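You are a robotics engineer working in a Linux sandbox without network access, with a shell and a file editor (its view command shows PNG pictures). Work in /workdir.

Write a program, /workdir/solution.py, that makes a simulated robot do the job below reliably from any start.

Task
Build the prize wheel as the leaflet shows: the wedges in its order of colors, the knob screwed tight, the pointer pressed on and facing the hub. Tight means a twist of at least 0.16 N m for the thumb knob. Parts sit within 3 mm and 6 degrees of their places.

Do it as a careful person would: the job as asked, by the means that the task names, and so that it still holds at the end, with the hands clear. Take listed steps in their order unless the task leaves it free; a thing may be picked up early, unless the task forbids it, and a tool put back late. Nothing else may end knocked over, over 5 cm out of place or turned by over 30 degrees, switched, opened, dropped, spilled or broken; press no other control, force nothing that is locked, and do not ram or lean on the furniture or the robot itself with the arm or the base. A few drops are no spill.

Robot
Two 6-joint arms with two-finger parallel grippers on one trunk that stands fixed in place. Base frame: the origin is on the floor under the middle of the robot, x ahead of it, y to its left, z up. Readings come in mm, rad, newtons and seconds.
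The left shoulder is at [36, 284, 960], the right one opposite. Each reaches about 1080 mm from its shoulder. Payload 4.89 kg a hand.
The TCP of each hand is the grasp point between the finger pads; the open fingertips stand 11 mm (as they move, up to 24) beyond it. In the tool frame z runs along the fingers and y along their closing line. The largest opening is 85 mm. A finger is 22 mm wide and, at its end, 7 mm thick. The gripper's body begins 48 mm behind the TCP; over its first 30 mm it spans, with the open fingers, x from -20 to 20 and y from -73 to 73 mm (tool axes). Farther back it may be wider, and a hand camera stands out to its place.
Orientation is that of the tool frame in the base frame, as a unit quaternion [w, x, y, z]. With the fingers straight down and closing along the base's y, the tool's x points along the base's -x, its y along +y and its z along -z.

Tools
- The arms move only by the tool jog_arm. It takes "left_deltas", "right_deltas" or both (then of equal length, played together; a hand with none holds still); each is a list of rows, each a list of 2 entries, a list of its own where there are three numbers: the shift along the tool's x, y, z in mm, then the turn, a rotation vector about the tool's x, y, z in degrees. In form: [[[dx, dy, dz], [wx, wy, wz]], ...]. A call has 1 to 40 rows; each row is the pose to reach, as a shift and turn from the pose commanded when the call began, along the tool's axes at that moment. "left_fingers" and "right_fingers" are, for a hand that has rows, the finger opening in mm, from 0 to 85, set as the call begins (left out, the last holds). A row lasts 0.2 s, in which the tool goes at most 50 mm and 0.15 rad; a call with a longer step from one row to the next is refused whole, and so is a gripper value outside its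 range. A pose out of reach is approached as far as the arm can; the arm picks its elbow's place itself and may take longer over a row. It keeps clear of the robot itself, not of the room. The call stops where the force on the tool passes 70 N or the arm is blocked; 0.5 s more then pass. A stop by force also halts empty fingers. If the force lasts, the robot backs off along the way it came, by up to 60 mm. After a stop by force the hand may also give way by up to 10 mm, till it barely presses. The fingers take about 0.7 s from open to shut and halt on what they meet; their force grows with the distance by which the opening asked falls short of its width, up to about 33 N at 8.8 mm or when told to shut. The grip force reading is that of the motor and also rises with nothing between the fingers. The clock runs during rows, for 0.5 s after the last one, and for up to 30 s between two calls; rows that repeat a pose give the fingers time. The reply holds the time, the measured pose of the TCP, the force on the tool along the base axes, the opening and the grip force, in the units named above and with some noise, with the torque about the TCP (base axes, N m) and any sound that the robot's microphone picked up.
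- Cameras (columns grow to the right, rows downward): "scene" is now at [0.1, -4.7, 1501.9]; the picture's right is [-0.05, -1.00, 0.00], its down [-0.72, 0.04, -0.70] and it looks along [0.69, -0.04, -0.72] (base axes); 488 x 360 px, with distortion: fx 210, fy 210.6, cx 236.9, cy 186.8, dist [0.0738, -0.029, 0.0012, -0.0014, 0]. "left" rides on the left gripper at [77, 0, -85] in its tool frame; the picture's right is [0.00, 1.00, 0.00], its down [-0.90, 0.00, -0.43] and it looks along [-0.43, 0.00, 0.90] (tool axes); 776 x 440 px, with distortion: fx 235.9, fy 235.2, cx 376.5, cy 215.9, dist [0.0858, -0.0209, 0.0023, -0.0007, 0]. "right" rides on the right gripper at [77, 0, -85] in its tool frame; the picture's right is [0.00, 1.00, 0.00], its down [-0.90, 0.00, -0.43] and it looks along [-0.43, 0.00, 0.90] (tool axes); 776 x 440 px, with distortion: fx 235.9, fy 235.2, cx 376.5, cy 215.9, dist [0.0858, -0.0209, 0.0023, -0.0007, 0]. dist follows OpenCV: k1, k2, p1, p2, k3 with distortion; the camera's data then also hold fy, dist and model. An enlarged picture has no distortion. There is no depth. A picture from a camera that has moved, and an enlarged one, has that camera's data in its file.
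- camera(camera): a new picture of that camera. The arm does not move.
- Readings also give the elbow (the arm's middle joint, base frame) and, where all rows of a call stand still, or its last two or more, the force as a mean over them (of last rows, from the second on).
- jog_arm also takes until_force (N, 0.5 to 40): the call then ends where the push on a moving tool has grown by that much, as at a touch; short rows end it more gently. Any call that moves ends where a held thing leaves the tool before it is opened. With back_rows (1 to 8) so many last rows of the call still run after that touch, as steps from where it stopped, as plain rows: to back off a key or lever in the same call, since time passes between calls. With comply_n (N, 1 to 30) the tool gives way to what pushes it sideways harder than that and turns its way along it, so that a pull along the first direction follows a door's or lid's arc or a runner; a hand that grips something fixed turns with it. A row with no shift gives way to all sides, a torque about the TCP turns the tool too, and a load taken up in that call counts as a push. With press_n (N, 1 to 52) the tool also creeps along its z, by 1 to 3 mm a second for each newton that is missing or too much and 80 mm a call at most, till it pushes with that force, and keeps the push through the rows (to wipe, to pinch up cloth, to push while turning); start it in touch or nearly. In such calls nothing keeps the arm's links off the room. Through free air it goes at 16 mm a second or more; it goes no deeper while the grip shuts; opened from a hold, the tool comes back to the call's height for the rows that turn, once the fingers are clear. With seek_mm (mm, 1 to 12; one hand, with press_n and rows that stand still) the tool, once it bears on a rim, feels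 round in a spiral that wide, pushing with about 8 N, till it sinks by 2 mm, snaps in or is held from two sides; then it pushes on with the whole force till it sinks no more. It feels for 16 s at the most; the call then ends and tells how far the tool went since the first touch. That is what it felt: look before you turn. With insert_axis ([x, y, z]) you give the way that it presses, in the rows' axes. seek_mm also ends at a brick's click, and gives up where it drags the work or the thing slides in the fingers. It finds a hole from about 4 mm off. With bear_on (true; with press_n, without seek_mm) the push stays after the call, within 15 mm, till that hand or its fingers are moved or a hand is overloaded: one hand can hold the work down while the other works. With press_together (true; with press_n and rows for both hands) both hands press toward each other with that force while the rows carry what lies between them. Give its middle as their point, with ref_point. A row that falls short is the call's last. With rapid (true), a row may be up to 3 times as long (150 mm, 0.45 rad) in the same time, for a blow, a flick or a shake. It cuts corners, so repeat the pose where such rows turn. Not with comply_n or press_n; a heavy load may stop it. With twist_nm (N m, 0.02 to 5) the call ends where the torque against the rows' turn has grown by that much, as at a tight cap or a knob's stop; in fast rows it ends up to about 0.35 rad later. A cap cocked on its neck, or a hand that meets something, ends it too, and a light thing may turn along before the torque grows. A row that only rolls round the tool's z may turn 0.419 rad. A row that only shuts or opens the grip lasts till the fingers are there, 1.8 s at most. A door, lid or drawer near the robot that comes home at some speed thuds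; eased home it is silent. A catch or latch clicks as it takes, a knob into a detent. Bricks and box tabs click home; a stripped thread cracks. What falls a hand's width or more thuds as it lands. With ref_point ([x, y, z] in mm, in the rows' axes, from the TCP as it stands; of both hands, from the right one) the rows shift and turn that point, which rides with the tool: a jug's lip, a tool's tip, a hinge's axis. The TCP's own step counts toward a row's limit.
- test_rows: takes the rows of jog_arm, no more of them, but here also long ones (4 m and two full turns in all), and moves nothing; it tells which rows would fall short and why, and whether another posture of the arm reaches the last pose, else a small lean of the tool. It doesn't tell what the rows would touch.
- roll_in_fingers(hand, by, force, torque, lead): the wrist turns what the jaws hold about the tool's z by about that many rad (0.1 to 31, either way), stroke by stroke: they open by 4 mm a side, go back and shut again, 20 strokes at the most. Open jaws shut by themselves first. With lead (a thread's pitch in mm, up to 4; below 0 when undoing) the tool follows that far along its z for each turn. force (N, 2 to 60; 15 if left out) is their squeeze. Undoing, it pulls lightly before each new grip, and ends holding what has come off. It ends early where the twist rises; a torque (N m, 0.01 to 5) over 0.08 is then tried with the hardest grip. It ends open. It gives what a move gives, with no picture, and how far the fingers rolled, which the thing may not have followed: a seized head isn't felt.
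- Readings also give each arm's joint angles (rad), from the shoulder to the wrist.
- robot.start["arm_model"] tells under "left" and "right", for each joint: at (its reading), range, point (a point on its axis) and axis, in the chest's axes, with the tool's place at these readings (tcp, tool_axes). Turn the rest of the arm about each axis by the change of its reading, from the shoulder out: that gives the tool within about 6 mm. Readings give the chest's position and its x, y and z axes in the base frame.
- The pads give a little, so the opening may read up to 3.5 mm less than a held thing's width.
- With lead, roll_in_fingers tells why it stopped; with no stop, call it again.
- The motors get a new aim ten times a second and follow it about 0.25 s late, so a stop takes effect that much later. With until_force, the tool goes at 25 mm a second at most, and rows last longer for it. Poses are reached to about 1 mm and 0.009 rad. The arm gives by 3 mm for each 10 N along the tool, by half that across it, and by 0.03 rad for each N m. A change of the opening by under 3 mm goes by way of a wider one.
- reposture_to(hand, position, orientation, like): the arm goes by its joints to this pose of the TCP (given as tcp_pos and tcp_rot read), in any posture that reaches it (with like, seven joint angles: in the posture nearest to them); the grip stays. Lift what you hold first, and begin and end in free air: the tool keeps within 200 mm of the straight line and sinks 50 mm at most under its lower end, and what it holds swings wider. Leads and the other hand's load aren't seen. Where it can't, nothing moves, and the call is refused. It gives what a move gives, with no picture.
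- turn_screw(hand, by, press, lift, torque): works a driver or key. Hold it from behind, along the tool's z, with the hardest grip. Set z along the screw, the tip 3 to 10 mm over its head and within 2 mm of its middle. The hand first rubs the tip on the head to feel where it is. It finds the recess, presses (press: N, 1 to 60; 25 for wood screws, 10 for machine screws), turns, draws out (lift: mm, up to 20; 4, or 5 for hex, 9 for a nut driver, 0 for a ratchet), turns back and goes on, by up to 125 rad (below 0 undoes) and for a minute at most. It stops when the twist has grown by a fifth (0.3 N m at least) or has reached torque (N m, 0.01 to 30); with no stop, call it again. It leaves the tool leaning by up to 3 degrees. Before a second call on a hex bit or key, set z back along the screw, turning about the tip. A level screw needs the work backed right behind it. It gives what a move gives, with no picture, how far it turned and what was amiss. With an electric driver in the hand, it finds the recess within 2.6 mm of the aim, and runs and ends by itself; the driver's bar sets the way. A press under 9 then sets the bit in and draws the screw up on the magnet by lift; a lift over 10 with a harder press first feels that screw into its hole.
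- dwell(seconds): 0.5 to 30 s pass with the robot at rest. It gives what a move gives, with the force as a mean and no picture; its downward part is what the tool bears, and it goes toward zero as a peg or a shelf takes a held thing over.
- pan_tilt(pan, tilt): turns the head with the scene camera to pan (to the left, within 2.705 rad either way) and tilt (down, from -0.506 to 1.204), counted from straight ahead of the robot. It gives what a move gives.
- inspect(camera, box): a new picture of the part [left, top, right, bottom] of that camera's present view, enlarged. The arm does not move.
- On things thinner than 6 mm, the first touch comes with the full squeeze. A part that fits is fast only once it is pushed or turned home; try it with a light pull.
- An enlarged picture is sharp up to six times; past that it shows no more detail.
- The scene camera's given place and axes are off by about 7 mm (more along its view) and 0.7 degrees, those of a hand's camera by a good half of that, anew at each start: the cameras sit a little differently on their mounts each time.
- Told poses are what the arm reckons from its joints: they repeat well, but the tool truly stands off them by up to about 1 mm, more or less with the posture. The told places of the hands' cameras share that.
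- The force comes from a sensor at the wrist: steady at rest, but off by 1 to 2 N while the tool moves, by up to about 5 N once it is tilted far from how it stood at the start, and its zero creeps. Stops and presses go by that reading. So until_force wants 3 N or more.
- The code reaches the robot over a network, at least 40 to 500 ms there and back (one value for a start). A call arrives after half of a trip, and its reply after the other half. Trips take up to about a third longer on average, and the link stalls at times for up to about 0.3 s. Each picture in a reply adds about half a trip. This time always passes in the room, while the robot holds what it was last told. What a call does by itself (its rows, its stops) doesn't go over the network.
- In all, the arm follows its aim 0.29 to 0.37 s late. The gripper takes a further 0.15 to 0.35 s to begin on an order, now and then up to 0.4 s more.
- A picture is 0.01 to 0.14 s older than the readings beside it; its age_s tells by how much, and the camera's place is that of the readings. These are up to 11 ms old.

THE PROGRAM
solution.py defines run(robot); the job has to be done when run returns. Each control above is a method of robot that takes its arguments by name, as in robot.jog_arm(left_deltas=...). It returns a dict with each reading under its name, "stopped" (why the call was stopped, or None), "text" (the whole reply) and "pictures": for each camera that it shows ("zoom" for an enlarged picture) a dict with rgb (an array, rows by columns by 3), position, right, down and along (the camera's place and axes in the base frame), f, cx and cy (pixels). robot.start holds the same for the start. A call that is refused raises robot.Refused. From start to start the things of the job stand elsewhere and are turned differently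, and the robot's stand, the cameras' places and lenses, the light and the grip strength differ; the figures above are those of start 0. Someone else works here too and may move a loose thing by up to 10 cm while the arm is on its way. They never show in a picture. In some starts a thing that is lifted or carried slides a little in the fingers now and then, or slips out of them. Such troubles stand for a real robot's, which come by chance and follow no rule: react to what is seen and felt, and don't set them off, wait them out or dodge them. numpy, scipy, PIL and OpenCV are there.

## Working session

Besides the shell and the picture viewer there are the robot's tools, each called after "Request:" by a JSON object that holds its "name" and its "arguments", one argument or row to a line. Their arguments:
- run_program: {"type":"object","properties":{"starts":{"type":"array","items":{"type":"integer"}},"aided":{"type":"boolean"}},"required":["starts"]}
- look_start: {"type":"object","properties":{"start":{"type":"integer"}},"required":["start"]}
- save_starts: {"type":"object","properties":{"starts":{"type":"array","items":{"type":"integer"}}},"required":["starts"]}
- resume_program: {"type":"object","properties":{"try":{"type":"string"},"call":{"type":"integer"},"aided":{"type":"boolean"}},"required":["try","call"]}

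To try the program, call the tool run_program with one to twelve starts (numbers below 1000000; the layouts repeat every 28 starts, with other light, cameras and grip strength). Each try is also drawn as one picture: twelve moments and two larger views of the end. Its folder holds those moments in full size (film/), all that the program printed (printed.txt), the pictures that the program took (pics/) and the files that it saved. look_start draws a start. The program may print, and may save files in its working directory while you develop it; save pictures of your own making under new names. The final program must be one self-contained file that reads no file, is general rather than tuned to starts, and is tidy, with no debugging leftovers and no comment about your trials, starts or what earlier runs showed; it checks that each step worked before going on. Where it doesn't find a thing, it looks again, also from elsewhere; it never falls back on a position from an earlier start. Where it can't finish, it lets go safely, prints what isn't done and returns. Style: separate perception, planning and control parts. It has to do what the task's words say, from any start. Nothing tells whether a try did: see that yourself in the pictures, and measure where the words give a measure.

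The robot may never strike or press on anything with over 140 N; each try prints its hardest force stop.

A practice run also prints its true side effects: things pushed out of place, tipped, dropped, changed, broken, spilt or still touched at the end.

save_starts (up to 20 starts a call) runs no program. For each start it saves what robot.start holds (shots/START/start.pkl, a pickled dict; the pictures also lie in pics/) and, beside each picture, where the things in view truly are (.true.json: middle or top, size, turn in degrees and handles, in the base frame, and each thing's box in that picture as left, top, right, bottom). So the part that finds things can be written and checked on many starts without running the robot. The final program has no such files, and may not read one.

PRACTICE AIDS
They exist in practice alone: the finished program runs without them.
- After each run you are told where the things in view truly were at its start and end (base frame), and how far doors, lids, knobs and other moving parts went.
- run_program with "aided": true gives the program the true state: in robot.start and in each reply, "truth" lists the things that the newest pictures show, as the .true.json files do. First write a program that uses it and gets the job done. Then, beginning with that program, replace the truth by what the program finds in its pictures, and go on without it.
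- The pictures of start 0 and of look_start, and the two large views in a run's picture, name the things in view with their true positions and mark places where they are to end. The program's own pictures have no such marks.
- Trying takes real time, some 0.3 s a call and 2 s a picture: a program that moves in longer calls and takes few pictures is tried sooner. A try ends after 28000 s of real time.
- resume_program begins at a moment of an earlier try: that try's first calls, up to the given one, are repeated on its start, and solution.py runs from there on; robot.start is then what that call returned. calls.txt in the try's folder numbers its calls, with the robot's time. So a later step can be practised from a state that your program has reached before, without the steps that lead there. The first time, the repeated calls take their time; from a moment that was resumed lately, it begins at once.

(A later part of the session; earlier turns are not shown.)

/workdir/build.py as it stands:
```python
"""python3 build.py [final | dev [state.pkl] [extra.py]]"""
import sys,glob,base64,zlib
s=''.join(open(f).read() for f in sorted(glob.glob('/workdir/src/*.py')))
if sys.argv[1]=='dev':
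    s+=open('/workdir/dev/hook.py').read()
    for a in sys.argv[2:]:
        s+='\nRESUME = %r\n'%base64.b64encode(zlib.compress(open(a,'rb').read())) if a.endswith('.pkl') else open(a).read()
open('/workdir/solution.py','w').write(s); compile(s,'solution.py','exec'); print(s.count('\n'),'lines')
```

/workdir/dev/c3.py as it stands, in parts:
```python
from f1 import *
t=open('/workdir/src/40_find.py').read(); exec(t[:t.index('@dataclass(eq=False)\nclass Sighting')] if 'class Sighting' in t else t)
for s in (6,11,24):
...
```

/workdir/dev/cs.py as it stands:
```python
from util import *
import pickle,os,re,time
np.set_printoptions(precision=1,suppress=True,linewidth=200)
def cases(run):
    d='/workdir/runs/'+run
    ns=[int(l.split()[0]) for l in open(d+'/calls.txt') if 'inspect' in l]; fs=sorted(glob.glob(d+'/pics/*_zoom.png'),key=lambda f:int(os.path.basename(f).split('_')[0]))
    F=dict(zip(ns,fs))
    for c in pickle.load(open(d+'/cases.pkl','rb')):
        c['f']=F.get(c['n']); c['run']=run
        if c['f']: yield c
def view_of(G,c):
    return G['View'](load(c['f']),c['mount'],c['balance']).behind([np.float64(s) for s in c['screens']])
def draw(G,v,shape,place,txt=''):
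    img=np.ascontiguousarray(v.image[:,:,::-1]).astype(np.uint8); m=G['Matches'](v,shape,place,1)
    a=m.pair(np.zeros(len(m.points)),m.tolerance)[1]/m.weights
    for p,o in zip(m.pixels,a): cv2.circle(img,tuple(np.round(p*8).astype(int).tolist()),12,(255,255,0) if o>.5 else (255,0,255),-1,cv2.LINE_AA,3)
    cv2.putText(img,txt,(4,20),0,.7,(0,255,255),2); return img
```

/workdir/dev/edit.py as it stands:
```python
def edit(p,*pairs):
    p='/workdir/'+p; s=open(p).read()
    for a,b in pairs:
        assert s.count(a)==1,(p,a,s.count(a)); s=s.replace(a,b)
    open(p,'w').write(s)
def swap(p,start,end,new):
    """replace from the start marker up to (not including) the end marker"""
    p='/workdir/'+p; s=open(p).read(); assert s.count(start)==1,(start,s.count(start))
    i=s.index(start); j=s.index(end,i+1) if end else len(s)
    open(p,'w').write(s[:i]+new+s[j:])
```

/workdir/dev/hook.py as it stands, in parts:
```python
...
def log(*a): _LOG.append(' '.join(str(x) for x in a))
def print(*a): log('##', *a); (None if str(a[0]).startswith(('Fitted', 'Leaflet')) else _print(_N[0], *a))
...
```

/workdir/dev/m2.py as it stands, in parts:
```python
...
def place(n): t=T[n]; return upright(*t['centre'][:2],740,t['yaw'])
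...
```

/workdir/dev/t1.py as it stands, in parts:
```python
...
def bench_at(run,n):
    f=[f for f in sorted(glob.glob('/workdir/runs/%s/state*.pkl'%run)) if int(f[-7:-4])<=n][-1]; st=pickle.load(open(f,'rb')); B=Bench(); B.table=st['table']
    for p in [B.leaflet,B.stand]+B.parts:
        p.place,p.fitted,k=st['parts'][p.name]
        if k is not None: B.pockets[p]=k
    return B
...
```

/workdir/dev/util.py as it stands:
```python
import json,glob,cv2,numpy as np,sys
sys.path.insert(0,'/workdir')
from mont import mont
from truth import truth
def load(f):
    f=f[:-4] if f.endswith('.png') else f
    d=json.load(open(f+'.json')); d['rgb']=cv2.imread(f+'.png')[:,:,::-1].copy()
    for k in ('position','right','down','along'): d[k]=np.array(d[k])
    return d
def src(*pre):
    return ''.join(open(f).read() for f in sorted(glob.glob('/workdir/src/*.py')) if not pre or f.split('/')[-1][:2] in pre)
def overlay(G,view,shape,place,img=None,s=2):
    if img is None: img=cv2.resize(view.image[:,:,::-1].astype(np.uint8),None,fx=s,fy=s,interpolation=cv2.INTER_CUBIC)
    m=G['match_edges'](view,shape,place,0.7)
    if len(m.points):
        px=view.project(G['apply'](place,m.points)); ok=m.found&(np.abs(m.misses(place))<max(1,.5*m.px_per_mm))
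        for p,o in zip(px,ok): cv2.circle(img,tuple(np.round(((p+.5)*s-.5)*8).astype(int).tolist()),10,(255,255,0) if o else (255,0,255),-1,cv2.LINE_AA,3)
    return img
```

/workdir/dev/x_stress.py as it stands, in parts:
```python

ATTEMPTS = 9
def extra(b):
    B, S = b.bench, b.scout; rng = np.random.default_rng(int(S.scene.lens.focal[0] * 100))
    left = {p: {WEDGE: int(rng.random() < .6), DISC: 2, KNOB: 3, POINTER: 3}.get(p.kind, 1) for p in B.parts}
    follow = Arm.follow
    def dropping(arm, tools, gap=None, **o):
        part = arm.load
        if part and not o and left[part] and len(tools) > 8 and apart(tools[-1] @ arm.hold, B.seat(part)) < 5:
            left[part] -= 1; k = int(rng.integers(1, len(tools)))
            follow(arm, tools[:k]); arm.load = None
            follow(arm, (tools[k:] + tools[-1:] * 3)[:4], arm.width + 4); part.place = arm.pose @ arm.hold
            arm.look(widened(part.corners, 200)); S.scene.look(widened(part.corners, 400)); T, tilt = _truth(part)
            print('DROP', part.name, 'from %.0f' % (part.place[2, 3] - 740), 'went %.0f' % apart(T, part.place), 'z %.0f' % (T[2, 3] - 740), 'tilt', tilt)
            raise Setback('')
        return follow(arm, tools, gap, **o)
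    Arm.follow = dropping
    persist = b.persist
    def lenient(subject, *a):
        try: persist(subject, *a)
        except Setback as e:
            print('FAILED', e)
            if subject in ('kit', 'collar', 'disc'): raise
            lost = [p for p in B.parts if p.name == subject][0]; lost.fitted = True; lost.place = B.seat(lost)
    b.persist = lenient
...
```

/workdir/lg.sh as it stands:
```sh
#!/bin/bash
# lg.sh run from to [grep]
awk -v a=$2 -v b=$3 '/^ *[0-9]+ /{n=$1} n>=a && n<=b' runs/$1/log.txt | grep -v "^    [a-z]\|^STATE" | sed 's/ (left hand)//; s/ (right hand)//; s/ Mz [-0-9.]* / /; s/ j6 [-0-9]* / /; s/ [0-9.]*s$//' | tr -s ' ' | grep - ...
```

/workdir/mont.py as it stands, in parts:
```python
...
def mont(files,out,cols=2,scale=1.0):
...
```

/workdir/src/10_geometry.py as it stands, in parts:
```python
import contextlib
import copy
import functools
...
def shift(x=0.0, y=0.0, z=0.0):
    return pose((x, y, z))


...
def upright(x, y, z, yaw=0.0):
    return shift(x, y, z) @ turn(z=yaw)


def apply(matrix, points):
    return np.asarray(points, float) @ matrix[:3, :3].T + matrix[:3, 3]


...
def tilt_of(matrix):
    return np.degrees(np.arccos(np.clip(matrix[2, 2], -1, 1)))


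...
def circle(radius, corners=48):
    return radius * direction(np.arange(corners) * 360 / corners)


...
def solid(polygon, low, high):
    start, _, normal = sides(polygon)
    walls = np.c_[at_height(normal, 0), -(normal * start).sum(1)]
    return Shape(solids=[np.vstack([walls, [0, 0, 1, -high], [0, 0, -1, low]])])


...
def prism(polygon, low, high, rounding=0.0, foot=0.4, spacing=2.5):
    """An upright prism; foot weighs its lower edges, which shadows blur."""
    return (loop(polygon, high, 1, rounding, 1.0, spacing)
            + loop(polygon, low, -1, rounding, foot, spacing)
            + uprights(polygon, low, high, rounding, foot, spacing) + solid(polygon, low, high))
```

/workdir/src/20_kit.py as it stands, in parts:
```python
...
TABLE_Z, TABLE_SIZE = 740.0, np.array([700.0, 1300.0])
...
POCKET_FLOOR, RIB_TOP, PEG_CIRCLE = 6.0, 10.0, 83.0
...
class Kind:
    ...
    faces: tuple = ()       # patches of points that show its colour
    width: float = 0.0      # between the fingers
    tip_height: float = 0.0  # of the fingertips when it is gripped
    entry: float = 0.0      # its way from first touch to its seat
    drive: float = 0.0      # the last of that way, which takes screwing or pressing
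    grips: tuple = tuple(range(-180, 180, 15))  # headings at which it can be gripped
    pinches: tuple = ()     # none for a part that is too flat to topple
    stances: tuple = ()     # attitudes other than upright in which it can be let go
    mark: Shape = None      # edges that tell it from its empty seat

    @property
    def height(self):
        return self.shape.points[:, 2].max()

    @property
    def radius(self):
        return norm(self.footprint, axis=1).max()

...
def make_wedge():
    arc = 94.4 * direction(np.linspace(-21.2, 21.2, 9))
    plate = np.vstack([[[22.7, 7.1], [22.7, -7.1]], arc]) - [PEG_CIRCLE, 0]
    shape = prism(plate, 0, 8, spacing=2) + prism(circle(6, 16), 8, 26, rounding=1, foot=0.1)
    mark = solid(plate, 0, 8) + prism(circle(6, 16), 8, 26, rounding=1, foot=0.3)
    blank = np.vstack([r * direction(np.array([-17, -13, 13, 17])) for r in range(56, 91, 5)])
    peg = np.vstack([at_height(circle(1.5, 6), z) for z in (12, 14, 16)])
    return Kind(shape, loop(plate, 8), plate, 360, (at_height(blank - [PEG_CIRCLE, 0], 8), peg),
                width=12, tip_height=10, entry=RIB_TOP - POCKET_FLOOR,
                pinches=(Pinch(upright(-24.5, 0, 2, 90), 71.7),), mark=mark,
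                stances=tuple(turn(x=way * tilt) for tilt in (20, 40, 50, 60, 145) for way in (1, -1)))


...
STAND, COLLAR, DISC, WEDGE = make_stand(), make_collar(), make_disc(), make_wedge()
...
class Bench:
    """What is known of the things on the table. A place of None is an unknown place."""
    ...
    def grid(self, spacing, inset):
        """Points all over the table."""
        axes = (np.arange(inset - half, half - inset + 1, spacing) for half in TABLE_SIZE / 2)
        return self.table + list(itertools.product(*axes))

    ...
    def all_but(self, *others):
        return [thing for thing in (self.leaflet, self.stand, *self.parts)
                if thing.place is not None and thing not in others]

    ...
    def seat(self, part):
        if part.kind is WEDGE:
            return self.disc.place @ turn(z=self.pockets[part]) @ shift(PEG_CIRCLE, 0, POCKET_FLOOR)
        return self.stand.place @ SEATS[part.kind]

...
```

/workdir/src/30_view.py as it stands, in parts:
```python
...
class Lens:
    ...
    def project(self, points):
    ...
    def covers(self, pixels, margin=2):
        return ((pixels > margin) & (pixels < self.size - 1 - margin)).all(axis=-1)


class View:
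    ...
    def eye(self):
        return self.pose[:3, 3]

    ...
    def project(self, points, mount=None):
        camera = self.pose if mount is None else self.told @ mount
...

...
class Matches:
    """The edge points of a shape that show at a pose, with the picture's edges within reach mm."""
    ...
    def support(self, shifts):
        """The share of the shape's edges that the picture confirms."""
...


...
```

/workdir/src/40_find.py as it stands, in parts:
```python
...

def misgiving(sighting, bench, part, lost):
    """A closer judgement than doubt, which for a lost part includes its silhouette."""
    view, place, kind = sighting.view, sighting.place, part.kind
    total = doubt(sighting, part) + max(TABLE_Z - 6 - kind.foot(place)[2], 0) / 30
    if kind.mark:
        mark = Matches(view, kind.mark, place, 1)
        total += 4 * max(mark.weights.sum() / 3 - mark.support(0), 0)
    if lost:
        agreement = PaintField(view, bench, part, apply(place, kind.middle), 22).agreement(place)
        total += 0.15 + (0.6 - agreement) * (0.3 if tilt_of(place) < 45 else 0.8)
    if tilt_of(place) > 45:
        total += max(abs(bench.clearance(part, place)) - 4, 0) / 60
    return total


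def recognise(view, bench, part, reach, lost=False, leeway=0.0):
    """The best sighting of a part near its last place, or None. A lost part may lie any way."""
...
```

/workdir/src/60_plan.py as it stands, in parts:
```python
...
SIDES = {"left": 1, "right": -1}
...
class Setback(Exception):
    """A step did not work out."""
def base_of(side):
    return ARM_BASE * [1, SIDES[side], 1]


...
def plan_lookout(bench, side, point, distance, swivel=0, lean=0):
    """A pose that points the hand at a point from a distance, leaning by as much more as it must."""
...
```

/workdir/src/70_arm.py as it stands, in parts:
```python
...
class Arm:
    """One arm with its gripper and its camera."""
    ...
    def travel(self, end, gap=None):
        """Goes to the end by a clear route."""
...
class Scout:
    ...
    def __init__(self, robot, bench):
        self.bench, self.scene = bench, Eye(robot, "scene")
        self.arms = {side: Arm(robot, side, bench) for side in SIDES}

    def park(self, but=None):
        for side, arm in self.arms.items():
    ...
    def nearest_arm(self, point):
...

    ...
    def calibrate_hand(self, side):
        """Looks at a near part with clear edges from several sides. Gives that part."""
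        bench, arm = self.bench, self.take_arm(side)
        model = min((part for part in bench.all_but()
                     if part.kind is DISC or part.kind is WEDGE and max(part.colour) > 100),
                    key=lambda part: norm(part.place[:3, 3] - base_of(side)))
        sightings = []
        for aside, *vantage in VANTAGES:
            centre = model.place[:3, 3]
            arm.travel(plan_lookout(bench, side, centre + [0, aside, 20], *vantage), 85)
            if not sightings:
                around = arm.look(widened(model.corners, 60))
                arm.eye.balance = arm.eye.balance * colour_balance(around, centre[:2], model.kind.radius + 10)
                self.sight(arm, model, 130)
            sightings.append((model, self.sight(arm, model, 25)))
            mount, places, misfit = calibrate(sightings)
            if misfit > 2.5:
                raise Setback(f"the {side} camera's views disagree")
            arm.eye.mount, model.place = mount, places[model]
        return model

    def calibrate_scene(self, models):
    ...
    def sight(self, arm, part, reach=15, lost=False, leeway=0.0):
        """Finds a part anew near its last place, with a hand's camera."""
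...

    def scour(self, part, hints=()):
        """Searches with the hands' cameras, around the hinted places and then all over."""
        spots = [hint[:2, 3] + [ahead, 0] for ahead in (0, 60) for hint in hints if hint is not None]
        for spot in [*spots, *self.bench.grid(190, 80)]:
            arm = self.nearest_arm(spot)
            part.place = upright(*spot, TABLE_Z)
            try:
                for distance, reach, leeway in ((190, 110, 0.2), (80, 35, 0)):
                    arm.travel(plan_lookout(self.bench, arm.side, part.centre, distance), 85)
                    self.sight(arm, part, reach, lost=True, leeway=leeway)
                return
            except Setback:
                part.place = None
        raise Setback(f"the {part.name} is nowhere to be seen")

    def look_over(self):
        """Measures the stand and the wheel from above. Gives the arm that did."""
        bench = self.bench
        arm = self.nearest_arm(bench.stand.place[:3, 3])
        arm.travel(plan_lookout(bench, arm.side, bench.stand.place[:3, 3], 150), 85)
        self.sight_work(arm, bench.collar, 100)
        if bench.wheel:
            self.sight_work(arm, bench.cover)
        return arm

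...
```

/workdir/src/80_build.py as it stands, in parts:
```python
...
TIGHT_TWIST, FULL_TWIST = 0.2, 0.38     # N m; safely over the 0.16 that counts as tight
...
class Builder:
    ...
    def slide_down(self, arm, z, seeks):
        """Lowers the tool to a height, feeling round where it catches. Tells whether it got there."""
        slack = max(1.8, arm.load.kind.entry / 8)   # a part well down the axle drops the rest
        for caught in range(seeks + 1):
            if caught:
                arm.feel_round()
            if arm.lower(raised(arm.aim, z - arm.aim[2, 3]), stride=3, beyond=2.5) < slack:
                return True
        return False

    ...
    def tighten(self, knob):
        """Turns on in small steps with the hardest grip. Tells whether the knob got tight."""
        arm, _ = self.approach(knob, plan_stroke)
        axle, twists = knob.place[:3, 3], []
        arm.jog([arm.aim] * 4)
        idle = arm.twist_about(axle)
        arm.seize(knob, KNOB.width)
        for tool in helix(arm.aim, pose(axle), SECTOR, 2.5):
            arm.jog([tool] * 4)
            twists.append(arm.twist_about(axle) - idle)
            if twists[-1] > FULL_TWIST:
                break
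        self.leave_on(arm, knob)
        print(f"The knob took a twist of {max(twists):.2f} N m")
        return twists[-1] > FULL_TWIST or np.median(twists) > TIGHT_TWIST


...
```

View /tmp/m.png

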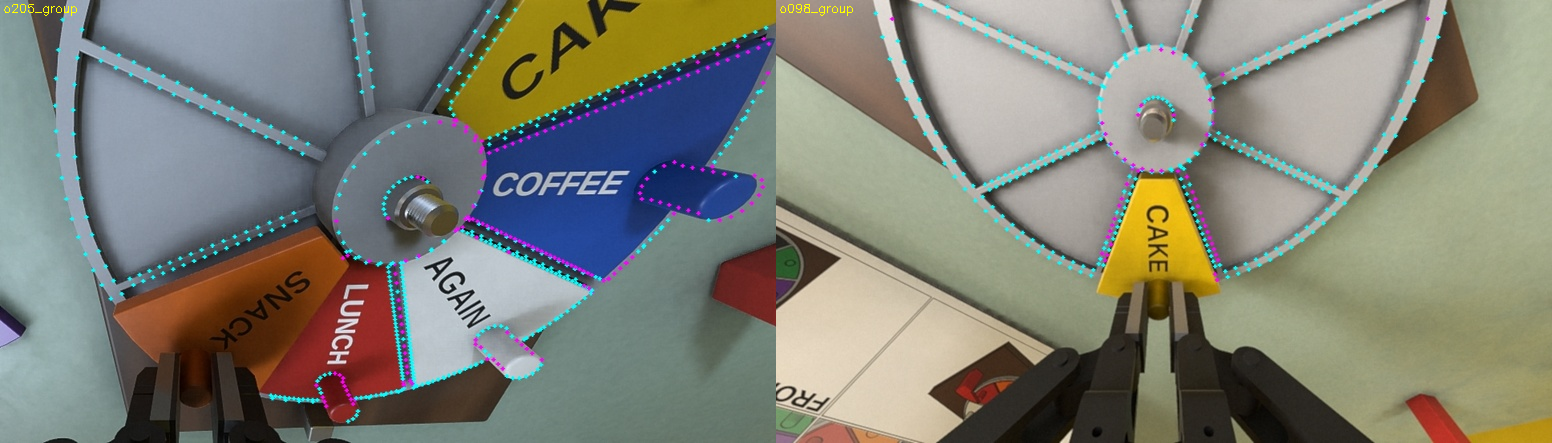

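```bash
cd /workdir && W=170 ./lg.sh 017_start46 180 192 "." | head -16; echo; awk '$1>=384 && $1<=398' runs/017_start46/log.txt | grep Mz | cut -c1-150; echo;  awk '$1>=340 && $1<=371' runs/017_start54/log.txt | grep -o "Mz [-0-9.]*" | tr '\n' ' '; echo; W=150 ./lg.sh 017_start54 398 408 "." ; python3 - <<'EOF'
import glob,re,numpy as np
G=[];B=[]
for f in glob.glob('/workdir/runs/01[2-7]*/log.txt'):
    last=None
    for l in open(f):
        m=re.match(r'\s+left ([-0-9.]+)',l)
        if m: last=float(m[1])
        m=re.match(r'is_on \w+ wedge (\w+)',l)
        if m and last is not None: (G if m[1]=='True' else B).append(last); last=None
print(np.percentile(G,[0,5,50,95,98,100]),B)
EOF
```

```text
 180 395s r n3 until=10.0 [ 791.2 -363.8 798.5] F [-0.6 -0.4 -0.3] g 28.4 0.0 
 181 397s r n6 until=5.0 [ 791.2 -364. 776. ] F [-0.4 -0.2 -0.5] g 28.4 0.1 
 left -0.1
 182 399s r n1 fingers=0.0 [ 791.3 -364. 776. ] F [-0.2 -0.1 -0.4] g 12.1 36.7 
 183 400s r n3 until=10.0 [ 790.9 -363.9 788. ] F [-0.8 0.1 -1.5] g 11.6 36.3 
 184 408s r n36 [900.4 26.3 849.5] F [ 0. 1.1 -0.5] g 11.6 37.1 
185 load [ 0.8 1.5 -2.9 9.9 -5.3 -4.4] sup 0.91
186 group disc [845.8 85.6 770.1] y0.2 t0.2 sup 0.72 moved [0.6 0.2] 0.1 err [-1.2 -1.4 0.1 0.2 -0.1 0.2] tilt 0
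## Trouble with the orange wedge: there is no clear way for the hand
is_on orange wedge False [ 0.7 1.1 34.4 9.9 -5.2 -4.8]
 187 414s r n19 [ 867.8 -193.8 794.2] F [-0.3 0.6 -0.7] g 11.6 36.5 
 188 417s r n9 until=5.0 [ 868. -193.8 779.1] F [-0.1 0.4 -0.3] g 11.6 36.5 row 9: TOUCH
 left -0.4
 189 418s r n1 fingers=28.0 [ 867.9 -193.8 779.1] F [-0.2 0.3 -0.7] g 27.5 0.1 
 190 421s r n3 until=10.0 [ 865.4 -194. 819. ] F [-0.1 0.3 -1.1] g 27.5 0.1 
 191 423s r n3 until=10.0 [ 865.2 -193.9 839.7] F [-0.1 0.5 -0.9] g 27.5 0.0 

  385 806s l n3 until=10.0 [845.2  89.  860.3] F [-0.9  0.1  0.8] Mz 0.0 g 48.5 0.0 j6 142  
  386 808s l n6 until=5.0 [845.4  89.2 839.5] F [-1.2  0.   0.6] Mz -0.01 g 48.5 0.0 j6 142  
  387 810s l n4  [845.4  89.2 839.6] F [-1.1  0.1  0.5] Mz -0.02 g 48.5 0.0 j6 142  
  388 812s l n1 fingers=0.0 [845.6  89.4 839.7] F [0.3 0.8 0.6] Mz -0.05 g 31.6 37.1 j6 142  
  389 813s l n4  [845.7  89.4 839.7] F [-0.7  0.2  0.6] Mz 0.23 g 31.6 37.4 j6 140  
  390 815s l n4  [845.7  89.5 839.7] F [-0.9  0.   0.4] Mz 0.23 g 31.6 37.2 j6 137  
  391 816s l n4  [845.8  89.5 839.7] F [ 3.  -0.8  1.6] Mz 0.29 g 31.6 37.0 j6 134  
  392 818s l n4  [845.8  89.6 839.7] F [ 2.9 -0.4  1.6] Mz 0.3 g 31.6 36.9 j6 132  
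  393 820s l n4  [845.9  89.5 839.7] F [1.3 2.3 2.1] Mz 0.24 g 31.6 36.3 j6 129  
  394 821s l n4  [845.9  89.5 839.7] F [1.3 1.6 2.4] Mz 0.86 g 31.6 36.8 j6 128  
  395 823s l n1 fingers=48.0 [844.7  88.4 838.6] F [-1.   0.2  0.6] Mz 0.0 g 48.5 0.0 j6 126  
  396 825s l n3 until=10.0 [845.1  88.3 878. ] F [-1.  -0.1 -0.3] Mz -0.04 g 48.5 0.1 j6 126  

Mz -0.04 Mz -0.04 Mz -0.02 Mz -0.03 Mz -0.01 Mz -0.02 Mz -0.02 Mz -0.01 Mz 0.22 Mz 0.19 Mz 0.26 Mz 0.21 Mz 0.24 Mz 0.32 Mz 0.27 Mz 0.19 Mz 0.26 Mz 0.28 Mz 0.26 Mz 0.26 Mz 0.22 Mz 0.27 Mz 0.23 Mz 0.27 Mz 0.25 Mz 0.29 Mz -0.04 Mz -0.05 
 398 812s r n7 until=5.0 [819.8 -99.5 813.1] F [-0.5 0.2 1.2] g 40.0 0.1 
 left -0.6
 399 814s r n1 fingers=0.0 [820.2 -99.7 813.3] F [ 1.4 -0.3 2. ] g 23.9 19.7 
 400 816s r n15 until=15.0 [820.3 -99.7 813.3] F [-0.3 0. 0.6] g 23.9 19.6 row 10: TOUCH
 left -0.2
 401 820s r n32 until=3.0 [820.3 -99.7 813.3] F [-1.7 0.6 0.7] g 23.9 20.2 row 15: TOUCH
 402 823s r n21 until=15.0 [820.3 -99.7 813.3] F [-0.9 0.8 1.3] g 23.9 19.6 row 11: TOUCH
 left 0.0
 403 825s r n1 fingers=40.0 [820.3 -99.7 813.2] F [-0.6 0.6 0.7] g 40.0 0.1 
 404 828s r n4 until=10.0 [819.4 -99.5 860.1] F [-0.2 0.2 -0.4] g 40.0 0.2 
405 sight pointer [819.7 -99. 759.7] y-100.7 t0.1 sup 0.83 col 0.05 mis -0.68 moved [-0.2 -0.9 -0.2 -0.2 0.1 -0. ] free [-0.2 0.1 0.1] 0.84 err [-1.6 
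406 group stand [842.8 23.5 740.1] y-100.7 t0.0 sup 0.89 moved [-1.4 2.3] 0.0 err [-2.8 -0.6 0.1 0. 0. 0.3] tilt 0
is_on pointer True [ 0.7 -0. -0.3 0. 0.1 -0.1]
is_on pointer True [ 0.7 -0. -0.3 0. 0.1 -0.1]
## Fitted: pointer
 407 831s l n3 fingers=85.0 [ 379.5 379.2 1170.2] F [-0.1 0.1 -0.1] g 85.3 0.0 
 408 835s r n18 fingers=85.0 [ 379.1 -378.9 1169.4] F [-0.7 1. 0.1] g 85.3 0.0 
## The prize wheel is complete.
[-2.2   -1.6   -0.9   -0.275  0.1    0.8  ] [-0.2, 35.5, 35.5, 35.4, 35.2, 35.5, 1.7, -0.4, -0.1, -1.5, -0.4, -0.4, -0.4, -0.8, -0.9, -0.1]
```

```bash
cd /workdir && W=150 ./lg.sh 017_start54 330 372 "sight|twist" | cut -c1-150; cd dev; python3 - <<'EOF'
from cs import *
for s in (54,46,42,44,49,51):
    print(s,[(c['n'],round(np.degrees(np.arctan2(c['true'][0][1,0],c['true'][0][0,0]))),c['true'][0][2,3].item()) for c in cases('017_start%d'%s) if c['what']=='sight' and c['name']=='knob'][-4:])
EOF
cd ..; for s in 42 44 49 51; do n=$(grep "The knob took" runs/017_start$s/printed.txt | cut -d' ' -f1); awk -v n=$n '$1>=n-22 && $1<=n' runs/017_start$s/log.txt | grep "n4  " | grep -o "Mz [-0-9.]*" | tr '\n' ' '; echo; done; ls runs/017_start54 | grep -v "^o\|state"
```

```text
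 332 688s l n7 rapid=True twist=0.1 [842.7 20.8 840.2] F [-3.8 1.2 0.8] g 32.1 7.5 
 333 690s l n7 rapid=True twist=0.1 [842.4 20.9 839.6] F [-3.2 1.1 0. ] g 32.1 7.9 
 338 701s l n7 rapid=True twist=0.1 [842.3 20.8 839. ] F [-6.5 1.5 1.1] g 31.6 7.6 
 339 703s l n7 rapid=True twist=0.1 [843.3 21.5 838.5] F [-1.9 3. 0.3] g 32.1 11.8 row 7: the torque grew by the amount asked
342 sight knob [843.4 20.7 803.8] y1.9 t0.4 sup 0.94 col 0.04 mis -0.80 moved [-0.2 -2.1 -1.5 0.6 0.8 14.2] free [0.2 0.1 0.2] 0.90 err [ 0.4 -0.3 -1.
345 sight knob [843.6 21.3 804.1] y2.0 t0.4 sup 0.90 col 0.03 mis -0.77 moved [ 0.3 0.5 0.4 -0.3 -0.8 0.1] free [ 0. -0. -0.1] 0.90 err [ 0.7 0.3 -0.9
370 sight knob [843.7 21. 804.4] y-54.6 t0.4 sup 0.87 col 0.02 mis -0.75 moved [ 0.5 -0.1 0.8 -0.1 0.1 -11.5] free [-0.1 -0.1 0.2] 0.89 err [ 0.4 0.6 
## The knob took a twist of 0.34 N m
54 [(298, 170, 812.0), (342, -178, 805.0), (345, -178, 805.0), (370, 170, 805.0)]
46 [(331, -178, 812.0), (381, -165, 805.0), (384, -165, 805.0), (397, -179, 805.0)]
42 [(332, 50, 812.0), (382, 68, 805.0), (385, 68, 805.0), (401, 50, 805.0)]
44 [(310, -52, 812.0), (360, -46, 805.0), (363, -46, 805.0), (373, -52, 805.0)]
49 [(336, 136, 812.0), (386, 149, 805.0), (389, 149, 805.0), (402, 136, 805.0)]
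51 [(338, -141, 812.0), (382, -135, 805.0), (385, -135, 805.0), (395, -141, 805.0)]
Mz 0.02 Mz 0.18 Mz 0.21 Mz 0.23 Mz 0.19 Mz 0.29 Mz 0.31 Mz 0.27 Mz 0.31 Mz 0.41 
Mz -0.03 Mz 0.26 Mz 0.23 Mz 0.51 
Mz 0.0 Mz 0.21 Mz 0.23 Mz 0.29 Mz 0.28 Mz 0.27 Mz 0.41 
Mz 0.0 Mz 0.22 Mz 0.27 Mz 0.45 
calls.txt
cases.pkl
film
film.png
log.txt
pics
printed.txt
solution.py
```

```bash
cd /workdir/dev && python3 - <<'EOF'
from edit import *
edit('src/20_kit.py',
("    mark: Shape = None      # edges that tell it from its empty seat\n","    lettering: tuple = ()   # points on the word that is printed on its top\n"),
("    mark = solid(plate, 0, 8) + prism(circle(6, 16), 8, 26, rounding=1, foot=0.3)\n","    lettering = tuple(itertools.product(np.arange(44, 72, 0.5) - PEG_CIRCLE, (-2, 0, 2), [8]))\n"),
("71.7),), mark=mark,","71.7),), lettering=lettering,"))
edit('src/40_find.py',("""    if kind.mark:
        mark = Matches(view, kind.mark, place, 1)
        total += 4 * max(mark.weights.sum() / 3 - mark.support(0), 0)
""","""    if kind.lettering and not lettering_agrees(view, kind, place):
        total += 0.7
"""),
("def misgiving(",'''def lettering_agrees(view, kind, place):
    """Lettering tells a part's top from its underside, and from its empty seat."""
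    top_shows = apply(inv(place), view.eye)[2] > 0
    colours = view.colours(apply(place, np.multiply(kind.lettering, [1, 1, top_shows])))
    if len(colours) < len(kind.lettering) / 2:
        return True
    return top_shows == (norm(np.subtract(*np.percentile(colours, [90, 10], axis=0))) > 60)


def misgiving('''))
swap('src/70_arm.py','    def scour(self','    def look_over(','''    def scour(self, part, hints=()):
        """Searches with the hands' cameras, around the hinted places and then all over."""
        guesses = [shift(ahead) @ hint for ahead in (0, 60) for hint in hints if hint is not None]
        guesses += [upright(*spot, TABLE_Z) for spot in self.bench.grid(190, 80)]
        for guess in guesses:
            arm = self.nearest_arm(guess[:3, 3])
            part.place = guess
            try:
                for distance, reach, leeway in ((190, 110, 0.2), (80, 35, 0)):
                    arm.travel(plan_lookout(self.bench, arm.side, part.centre, distance), 85)
                    self.sight(arm, part, reach, lost=True, leeway=leeway)
                return
            except Setback:
                part.place = None
        raise Setback(f"the {part.name} is nowhere to be seen")

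''')
edit('src/70_arm.py',("""        model = min((part for part in bench.all_but()
                     if part.kind is DISC or part.kind is WEDGE and max(part.colour) > 100),
                    key=lambda part: norm(part.place[:3, 3] - base_of(side)))
        sightings = []
""","""        models = [part for part in bench.all_but()
                  if part.kind is DISC or part.kind is WEDGE and max(part.colour) > 100]
        model = min(models, key=lambda part: norm(part.place[:3, 3] - base_of(side))
                    + 150 * self.letdowns[part])
        self.letdowns[model] += 1
        sightings = []
"""),("""            arm.eye.mount, model.place = mount, places[model]
        return model""","""            arm.eye.mount, model.place = mount, places[model]
        self.letdowns[model] -= 1
        return model"""),
("""        self.arms = {side: Arm(robot, side, bench) for side in SIDES}
""","""        self.arms = {side: Arm(robot, side, bench) for side in SIDES}
        self.letdowns = collections.Counter()   # how often calibrating on each part has failed
"""))
edit('src/10_geometry.py',("import contextlib\n","import collections\nimport contextlib\n"))
edit('src/80_build.py',("slack = max(1.8, arm.load.kind.entry / 8)   #","slack = 0.8 + arm.load.kind.entry / 9   #"),("np.median(twists) > TIGHT_TWIST","np.percentile(twists, 75) > TIGHT_TWIST"))
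EOF
cat > t4.py <<'EOF'
"""python3 t4.py filter runs...: re-run recognise on recorded cases"""
from t1 import *
def bench_of(c):
    if 'things' not in c: return bench_at(c['run'],c['n'])
    B=Bench(); B.table=c['table']
    for p in [B.leaflet,B.stand]+B.parts: p.place,p.fitted=c['things'].get(p.name,(None,False))
    return B
def again(c,leeway=9):
    B=bench_of(c); p=[p for p in [B.stand]+B.parts if p.name==c['name']][0]; p.place=c['place']; v=view_of(G,c); lost=c['args'][1] is True or c['args'][2] is True
    r=recognise(v,B,p,c['args'][0],lost,leeway); return B,p,v,r,misgiving(r,B,p,lost)
if __name__=='__main__':
  out=[]
  for run in sys.argv[2:]:
    txt=[]
    for c in cases(run):
        lost=c['what']=='sight' and (c['args'][1] is True or c['args'][2] is True); n=c['n']; name=c.get('name','')
        if c['what']!='sight' or not c['true'] or not eval(sys.argv[1]): continue
        B,p,v,r,m=again(c); T=c['true'][0]; d=norm(apply(r.place,p.kind.middle)[:2]-apply(T,p.kind.middle)[:2]); right=d<8 and abs(tilt_of(r.place)-c['true'][1])<8
        vis=v.lens.covers(v.project(apply(T,p.kind.middle)),25); ok=m<-.3 and r.support>.55
        if ok==right==vis: txt.append('%d:%.1f'%(n,m))
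        else: txt.append('[%d %s d%.0f t%.0f/%d s%.2f m%.2f vis%d]'%(n,name[:3],d,tilt_of(r.place),c['true'][1],r.support,m,vis)); out.append(draw(G,v,p.kind.shape,r.place,'%s %d'%(run[9:],n)))
    print(run,' '.join(txt),flush=True)
  if out: mont(out,'/tmp/m%s.png'%os.environ.get('O',''),6,.36)
EOF
export OMP_NUM_THREADS=1; (O=1 python3 t4.py "'wedge' in name and (lost or c['args'][0]>100) and not (run.endswith('53') and n>12)" 017_start{53,51,55,49,42} & O=2 python3 t4.py "'wedge' in name and lost" 016_start{13,15,22}; wait)
```

```text
017_start53 11:-0.7
017_start51 11:-0.7 21:-0.7 31:-0.7 41:-0.7 56:-0.7
017_start55 11:-0.5 21:-0.6 31:-0.6 46:-0.7 221:-0.7 223:-0.7 232:-0.6 234:-0.6 251:-0.5 253:-0.6 263:-0.7 266:-0.6 278:-0.7 280:-0.6
017_start49 26:-0.4 116:-0.6 118:-0.6 130:-0.7 132:-0.6
017_start42 11:-0.6 26:-0.7 92:-0.7 94:-0.7 261:0.5 263:-0.7 265:-0.7
016_start13 163:-0.7 165:-0.6 [220 whi d15 t112/144 s0.67 m-0.23 vis1] 222:0.1 237:0.4 239:0.4 255:0.4 257:0.3 [273 whi d188 t119/144 s0.37 m0.25 vis1] 275:0.1 [293 whi d211 t66/144 s0.70 m0.16 vis1] 295:0.4 [311 whi d191 t123/144 s0.38 m0.28 vis1] 313:-0.0 330:-0.5 332:-0.6 [336 whi d9 t0/144 s0.47 m0.04 vis1] 347:-0.4 [384 red d3 t0/13 s0.69 m-0.45 vis1] 386:-0.7 388:-0.7 423:-0.7 425:-0.7 481:0.1 483:-0.6 485:-0.6 488:-0.7 523:-0.6 525:-0.7
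016_start15 200:-0.7 202:-0.6 296:-0.7 298:-0.7 346:-0.3 348:-0.3 369:-0.6 371:-0.6 409:-0.6 411:-0.7
016_start22 166:-0.7 168:-0.6 206:-0.6 208:-0.7 246:-0.5 248:-0.5 345:-0.7 347:-0.7
```

View /tmp/m2.png

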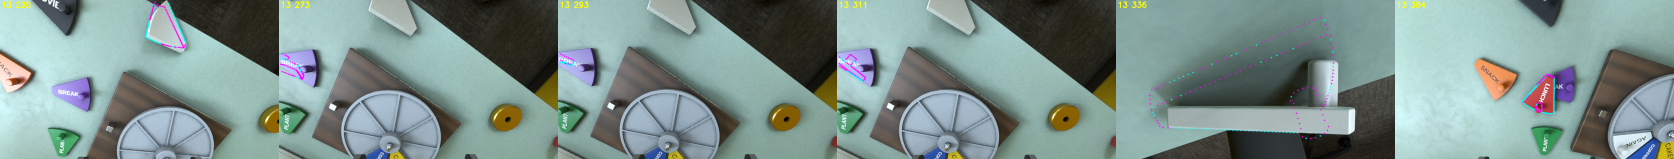

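```bash
cd /workdir && sed -i 's/{WEDGE: int(rng.random() < .6), DISC: 2, KNOB: 3, POINTER: 3}.get(p.kind, 1)/{WEDGE: int(rng.random() < .2), KNOB: 2, POINTER: 2}.get(p.kind, 0)/; s/^ATTEMPTS = 9/ATTEMPTS = 7/; s/k = int(rng.integers(1, len(tools)))/k = int(rng.integers(len(tools) - 6 if part.kind is WEDGE else 1, len(tools)))/' dev/x_stress.py && python3 build.py dev dev/x_stress.py
```

```text
2139 lines
```

Request:
{"name": "run_program", "arguments": {
  "starts": [53,55,86,88,91,94],
  "aided": true
}}

```text
start 53: the program ran to its end; ended at 1304 s after 575 calls; force stops 0; side effects: none; picture: runs/018_start53/film.png
truly, at the start (base frame, mm): wheel stand middle [834.0, -23.0, 778.0], turned -7.0 degrees; glide collar middle [640.0, 113.0, 745.0], turned -96.0 degrees; ribbed disc middle [906.0, 354.0, 754.0], turned -150.0 degrees; red wedge middle [771.0, -212.0, 753.0], turned -108.0 degrees; white wedge middle [672.0, -195.0, 753.0], turned 180.0 degrees; blue wedge middle [909.0, -274.0, 753.0], turned -38.0 degrees; yellow wedge middle [651.0, -510.0, 753.0], turned 106.0 degrees; purple wedge middle [966.0, -395.0, 753.0], turned 47.0 degrees; green wedge middle [630.0, 0.0, 753.0], turned -53.0 degrees; black wedge middle [664.0, -302.0, 753.0], turned 7.0 degrees; orange wedge middle [764.0, -414.0, 753.0], turned 105.0 degrees; hub cover middle [635.0, 320.0, 749.0], turned 92.0 degrees; thumb knob middle [698.0, 189.0, 753.0], turned 117.0 degrees; arrow pointer middle [678.0, 464.0, 766.0], turned 34.0 degrees
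truly, at the end (base frame, mm): wheel stand middle [832.0, -23.0, 778.0], turned -7.0 degrees; glide collar middle [813.0, -21.0, 765.0], turned -96.0 degrees; ribbed disc middle [813.0, -21.0, 784.0], turned 175.0 degrees; red wedge middle [871.0, -27.0, 789.0], turned -5.0 degrees; white wedge middle [857.0, 17.0, 789.0], turned 40.0 degrees; blue wedge middle [817.0, 37.0, 789.0], turned 85.0 degrees; yellow wedge middle [774.0, 24.0, 789.0], turned 130.0 degrees; purple wedge middle [754.0, -16.0, 789.0], turned 175.0 degrees; green wedge middle [768.0, -59.0, 789.0], turned -140.0 degrees; black wedge middle [807.0, -78.0, 789.0], turned -95.0 degrees; orange wedge middle [850.0, -66.0, 789.0], turned -50.0 degrees; hub cover middle [812.0, -21.0, 794.0], turned 70.0 degrees; thumb knob middle [812.0, -21.0, 818.0], turned 128.0 degrees; arrow pointer middle [919.0, -33.0, 786.0], turned -8.0 degrees
89 DROP yellow wedge from 74 went 5 z 36 tilt 4
132 DROP blue wedge from 75 went 6 z 36 tilt 4
221 Trouble with the black wedge: the black wedge is not where it was
329 DROP knob from 93 went 61 z 37 tilt 94
365 DROP knob from 103 went 21 z 56 tilt 94
479 The knob took a twist of 0.55 N m
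491 DROP pointer from 14 went 59 z 0 tilt 90
528 DROP pointer from 58 went 3 z 25 tilt 12
575 The prize wheel is complete.
calls 575 cpu 315 wall 2122

start 55: the program ran to its end; ended at 1865 s after 704 calls; force stops 0; side effects: none; picture: runs/018_start55/film.png
truly, at the start (base frame, mm): wheel stand middle [865.0, 72.0, 778.0], turned -7.0 degrees; glide collar middle [748.0, 564.0, 745.0], turned -155.0 degrees; ribbed disc middle [981.0, 445.0, 754.0], turned 171.0 degrees; red wedge middle [883.0, -241.0, 753.0], turned 17.0 degrees; white wedge middle [768.0, -136.0, 753.0], turned 143.0 degrees; blue wedge middle [1078.0, -315.0, 753.0], turned 75.0 degrees; yellow wedge middle [799.0, -357.0, 753.0], turned -82.0 degrees; purple wedge middle [874.0, -123.0, 753.0], turned 2.0 degrees; green wedge middle [1020.0, -191.0, 753.0], turned -98.0 degrees; black wedge middle [749.0, -249.0, 753.0], turned -11.0 degrees; orange wedge middle [919.0, -413.0, 753.0], turned 6.0 degrees; hub cover middle [756.0, 334.0, 749.0], turned 4.0 degrees; thumb knob middle [794.0, 441.0, 753.0], turned 32.0 degrees; arrow pointer middle [948.0, 276.0, 766.0], turned -160.0 degrees
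truly, at the end (base frame, mm): wheel stand middle [865.0, 73.0, 778.0], turned -7.0 degrees; glide collar middle [845.0, 75.0, 765.0], turned 175.0 degrees; ribbed disc middle [845.0, 75.0, 784.0], turned 168.0 degrees; red wedge middle [901.0, 63.0, 789.0], turned -12.0 degrees; white wedge middle [894.0, 107.0, 789.0], turned 33.0 degrees; blue wedge middle [857.0, 131.0, 789.0], turned 78.0 degrees; yellow wedge middle [814.0, 125.0, 789.0], turned 123.0 degrees; purple wedge middle [787.0, 87.0, 789.0], turned 168.0 degrees; green wedge middle [796.0, 44.0, 789.0], turned -148.0 degrees; black wedge middle [833.0, 19.0, 789.0], turned -102.0 degrees; orange wedge middle [876.0, 26.0, 789.0], turned -57.0 degrees; hub cover middle [845.0, 75.0, 794.0], turned -17.0 degrees; thumb knob middle [845.0, 75.0, 818.0], turned 128.0 degrees; arrow pointer middle [951.0, 62.0, 786.0], turned -7.0 degrees
113 DROP blue wedge from 74 went 9 z 36 tilt 4
172 DROP red wedge from 75 went 7 z 36 tilt 4
189 Trouble with the red wedge: the fingers don't hold it
227 Trouble with the orange wedge: the fingers don't hold it
248 Trouble with the orange wedge: the fingers don't hold it
315 DROP green wedge from 74 went 1 z 36 tilt 4
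361 DROP purple wedge from 74 went 5 z 36 tilt 4
436 DROP knob from 88 went 245 z 0 tilt 180
459 DROP knob from 65 went 108 z 0 tilt 180
576 The knob took a twist of 0.49 N m
600 DROP pointer from 75 went 104 z 0 tilt 90
633 DROP pointer from 58 went 96 z 0 tilt 90
704 The prize wheel is complete.
calls 704 cpu 506 wall 2703

start 86: the program ran to its end; ended at 1568 s after 644 calls; force stops 0; side effects: none; picture: runs/018_start86/film.png
truly, at the start (base frame, mm): wheel stand middle [785.0, -79.0, 778.0], turned -5.0 degrees; glide collar middle [703.0, 293.0, 745.0], turned -137.0 degrees; ribbed disc middle [893.0, 219.0, 754.0], turned -71.0 degrees; red wedge middle [673.0, -387.0, 753.0], turned 52.0 degrees; white wedge middle [826.0, -292.0, 753.0], turned -149.0 degrees; blue wedge middle [1059.0, -397.0, 753.0], turned -150.0 degrees; yellow wedge middle [941.0, -305.0, 753.0], turned 97.0 degrees; purple wedge middle [987.0, -169.0, 753.0], turned -103.0 degrees; green wedge middle [1041.0, -519.0, 753.0], turned -107.0 degrees; black wedge middle [899.0, -426.0, 753.0], turned 2.0 degrees; orange wedge middle [745.0, -619.0, 753.0], turned 102.0 degrees; hub cover middle [696.0, 124.0, 749.0], turned 56.0 degrees; thumb knob middle [813.0, 385.0, 753.0], turned -57.0 degrees; arrow pointer middle [718.0, 405.0, 766.0], turned 90.0 degrees
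truly, at the end (base frame, mm): wheel stand middle [785.0, -79.0, 778.0], turned -5.0 degrees; glide collar middle [765.0, -77.0, 765.0], turned -163.0 degrees; ribbed disc middle [765.0, -77.0, 784.0], turned -93.0 degrees; red wedge middle [823.0, -80.0, 789.0], turned -3.0 degrees; white wedge middle [808.0, -38.0, 789.0], turned 42.0 degrees; blue wedge middle [767.0, -20.0, 789.0], turned 87.0 degrees; yellow wedge middle [725.0, -34.0, 789.0], turned 132.0 degrees; purple wedge middle [707.0, -74.0, 789.0], turned 178.0 degrees; green wedge middle [722.0, -116.0, 789.0], turned -138.0 degrees; black wedge middle [762.0, -135.0, 789.0], turned -93.0 degrees; orange wedge middle [804.0, -120.0, 789.0], turned -48.0 degrees; hub cover middle [765.0, -77.0, 794.0], turned 51.0 degrees; thumb knob middle [755.0, -34.0, 798.0], turned -34.0 degrees; arrow pointer middle [871.0, -86.0, 786.0], turned -5.0 degrees
90 DROP yellow wedge from 73 went 4 z 36 tilt 4
131 DROP blue wedge from 74 went 6 z 36 tilt 4
175 DROP white wedge from 75 went 5 z 36 tilt 4
233 DROP orange wedge from 74 went 5 z 36 tilt 4
272 DROP black wedge from 74 went 4 z 36 tilt 4
313 DROP green wedge from 74 went 2 z 36 tilt 4
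404 DROP knob from 76 went 141 z 0 tilt 180
451 DROP knob from 102 went 46 z 33 tilt 66
465 Trouble with the knob: the knob is not where it was
479 Trouble with the knob: the knob is not where it was
493 Trouble with the knob: the knob is not where it was
507 Trouble with the knob: the knob is not where it was
521 Trouble with the knob: the knob is not where it was
521 FAILED 7 attempts with the knob failed
532 DROP pointer from 15 went 54 z 0 tilt 90
570 DROP pointer from 77 went 28 z 18 tilt 90
644 The prize wheel is complete.
calls 644 cpu 514 wall 2380

start 88: the program ran to its end; ended at 1236 s after 557 calls; force stops 0; side effects: none; picture: runs/018_start88/film.png
truly, at the start (base frame, mm): wheel stand middle [797.0, 14.0, 778.0], turned -91.0 degrees; glide collar middle [630.0, 48.0, 745.0], turned 5.0 degrees; ribbed disc middle [895.0, 308.0, 754.0], turned 104.0 degrees; red wedge middle [784.0, -292.0, 753.0], turned 0.0 degrees; white wedge middle [669.0, -194.0, 753.0], turned 160.0 degrees; blue wedge middle [882.0, -292.0, 753.0], turned -86.0 degrees; yellow wedge middle [731.0, -425.0, 753.0], turned -111.0 degrees; purple wedge middle [770.0, -172.0, 753.0], turned -2.0 degrees; green wedge middle [915.0, -173.0, 753.0], turned 81.0 degrees; black wedge middle [676.0, -321.0, 753.0], turned -5.0 degrees; orange wedge middle [907.0, -401.0, 753.0], turned 83.0 degrees; hub cover middle [690.0, 309.0, 749.0], turned 93.0 degrees; thumb knob middle [676.0, 397.0, 753.0], turned -11.0 degrees; arrow pointer middle [730.0, 527.0, 766.0], turned -155.0 degrees
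truly, at the end (base frame, mm): wheel stand middle [797.0, 14.0, 778.0], turned -91.0 degrees; glide collar middle [798.0, 34.0, 765.0], turned 9.0 degrees; ribbed disc middle [798.0, 34.0, 784.0], turned 81.0 degrees; red wedge middle [788.0, -24.0, 789.0], turned -99.0 degrees; white wedge middle [833.0, -13.0, 789.0], turned -54.0 degrees; blue wedge middle [855.0, 25.0, 789.0], turned -9.0 degrees; yellow wedge middle [844.0, 68.0, 789.0], turned 36.0 degrees; purple wedge middle [806.0, 93.0, 789.0], turned 81.0 degrees; green wedge middle [764.0, 82.0, 789.0], turned 126.0 degrees; black wedge middle [740.0, 44.0, 789.0], turned 171.0 degrees; orange wedge middle [750.0, 0.0, 789.0], turned -144.0 degrees; hub cover middle [797.0, 34.0, 794.0], turned 78.0 degrees; thumb knob middle [798.0, 34.0, 818.0], turned 135.0 degrees; arrow pointer middle [796.0, -73.0, 786.0], turned -90.0 degrees
108 DROP blue wedge from 75 went 6 z 36 tilt 4
291 DROP knob from 76 went 57 z -11 tilt 66
324 DROP knob from 76 went 61 z 0 tilt 180
337 Trouble with the knob: the knob is not where it was
462 The knob took a twist of 0.57 N m
475 DROP pointer from 16 went 29 z 0 tilt 90
513 DROP pointer from 75 went 67 z 0 tilt 0
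557 The prize wheel is complete.
calls 557 cpu 275 wall 2021

start 91: the program ran to its end; ended at 1381 s after 581 calls; force stops 0; side effects: none; picture: runs/018_start91/film.png
truly, at the start (base frame, mm): wheel stand middle [863.0, -47.0, 778.0], turned -88.0 degrees; glide collar middle [702.0, -64.0, 745.0], turned -32.0 degrees; ribbed disc middle [882.0, 223.0, 754.0], turned -75.0 degrees; red wedge middle [835.0, -397.0, 753.0], turned -180.0 degrees; white wedge middle [694.0, -252.0, 753.0], turned -178.0 degrees; blue wedge middle [1051.0, -286.0, 753.0], turned 68.0 degrees; yellow wedge middle [699.0, -466.0, 753.0], turned 175.0 degrees; purple wedge middle [829.0, -279.0, 753.0], turned 71.0 degrees; green wedge middle [939.0, -290.0, 753.0], turned -21.0 degrees; black wedge middle [707.0, -354.0, 753.0], turned 10.0 degrees; orange wedge middle [878.0, -531.0, 753.0], turned -9.0 degrees; hub cover middle [685.0, 84.0, 749.0], turned 3.0 degrees; thumb knob middle [919.0, 387.0, 753.0], turned 45.0 degrees; arrow pointer middle [691.0, 318.0, 766.0], turned -169.0 degrees
truly, at the end (base frame, mm): wheel stand middle [863.0, -47.0, 778.0], turned -88.0 degrees; glide collar middle [863.0, -27.0, 765.0], turned -40.0 degrees; ribbed disc middle [863.0, -27.0, 784.0], turned -89.0 degrees; red wedge middle [864.0, -86.0, 789.0], turned -89.0 degrees; white wedge middle [905.0, -68.0, 789.0], turned -44.0 degrees; blue wedge middle [920.0, -26.0, 789.0], turned 1.0 degrees; yellow wedge middle [903.0, 16.0, 789.0], turned 46.0 degrees; purple wedge middle [862.0, 30.0, 789.0], turned 91.0 degrees; green wedge middle [821.0, 13.0, 789.0], turned 136.0 degrees; black wedge middle [804.0, -29.0, 789.0], turned -179.0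 degrees; orange wedge middle [822.0, -70.0, 789.0], turned -134.0 degrees; hub cover middle [863.0, -27.0, 794.0], turned -11.0 degrees; thumb knob middle [863.0, -27.0, 818.0], turned 137.0 degrees; arrow pointer middle [866.0, -134.0, 786.0], turned -88.0 degrees
122 Trouble with the blue wedge: it doesn't sit right
239 DROP green wedge from 75 went 4 z 36 tilt 4
333 DROP knob from 16 went 20 z -11 tilt 66
371 DROP knob from 103 went 47 z 33 tilt 67
482 The knob took a twist of 0.51 N m
492 DROP pointer from 107 went 32 z 44 tilt 90
537 DROP pointer from 16 went 7 z 0 tilt 1
581 The prize wheel is complete.
calls 581 cpu 329 wall 2249

start 94: the program ran to its end; ended at 1145 s after 569 calls; force stops 0; side effects: none; picture: runs/018_start94/film.png
truly, at the start (base frame, mm): wheel stand middle [867.0, 14.0, 778.0], turned -90.0 degrees; glide collar middle [725.0, 255.0, 745.0], turned 36.0 degrees; ribbed disc middle [893.0, 300.0, 754.0], turned -93.0 degrees; red wedge middle [797.0, -312.0, 753.0], turned -25.0 degrees; white wedge middle [672.0, -42.0, 753.0], turned 42.0 degrees; blue wedge middle [1095.0, -288.0, 753.0], turned 168.0 degrees; yellow wedge middle [767.0, -466.0, 753.0], turned 89.0 degrees; purple wedge middle [802.0, -181.0, 753.0], turned -115.0 degrees; green wedge middle [936.0, -220.0, 753.0], turned -127.0 degrees; black wedge middle [682.0, -339.0, 753.0], turned 110.0 degrees; orange wedge middle [1012.0, -443.0, 753.0], turned 168.0 degrees; hub cover middle [724.0, 362.0, 749.0], turned 128.0 degrees; thumb knob middle [717.0, 152.0, 753.0], turned -26.0 degrees; arrow pointer middle [722.0, 537.0, 766.0], turned -71.0 degrees
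truly, at the end (base frame, mm): wheel stand middle [867.0, 14.0, 778.0], turned -90.0 degrees; glide collar middle [868.0, 34.0, 765.0], turned 18.0 degrees; ribbed disc middle [867.0, 34.0, 784.0], turned -86.0 degrees; red wedge middle [871.0, -24.0, 789.0], turned -86.0 degrees; white wedge middle [911.0, -4.0, 789.0], turned -41.0 degrees; blue wedge middle [924.0, 38.0, 789.0], turned 4.0 degrees; yellow wedge middle [905.0, 78.0, 789.0], turned 49.0 degrees; purple wedge middle [862.0, 93.0, 789.0], turned 94.0 degrees; green wedge middle [823.0, 72.0, 789.0], turned 139.0 degrees; black wedge middle [808.0, 30.0, 789.0], turned -176.0 degrees; orange wedge middle [829.0, -10.0, 789.0], turned -131.0 degrees; hub cover middle [867.0, 34.0, 794.0], turned 115.0 degrees; thumb knob middle [867.0, 34.0, 818.0], turned 134.0 degrees; arrow pointer middle [866.0, -73.0, 786.0], turned -90.0 degrees
160 DROP red wedge from 74 went 6 z 36 tilt 4
312 DROP knob from 102 went 65 z 36 tilt 94
359 DROP knob from 76 went 41 z 0 tilt 0
461 The knob took a twist of 0.41 N m
487 DROP pointer from 80 went 50 z 0 tilt 90
524 DROP pointer from 36 went 49 z 0 tilt 0
569 The prize wheel is complete.
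calls 569 cpu 225 wall 1849
```

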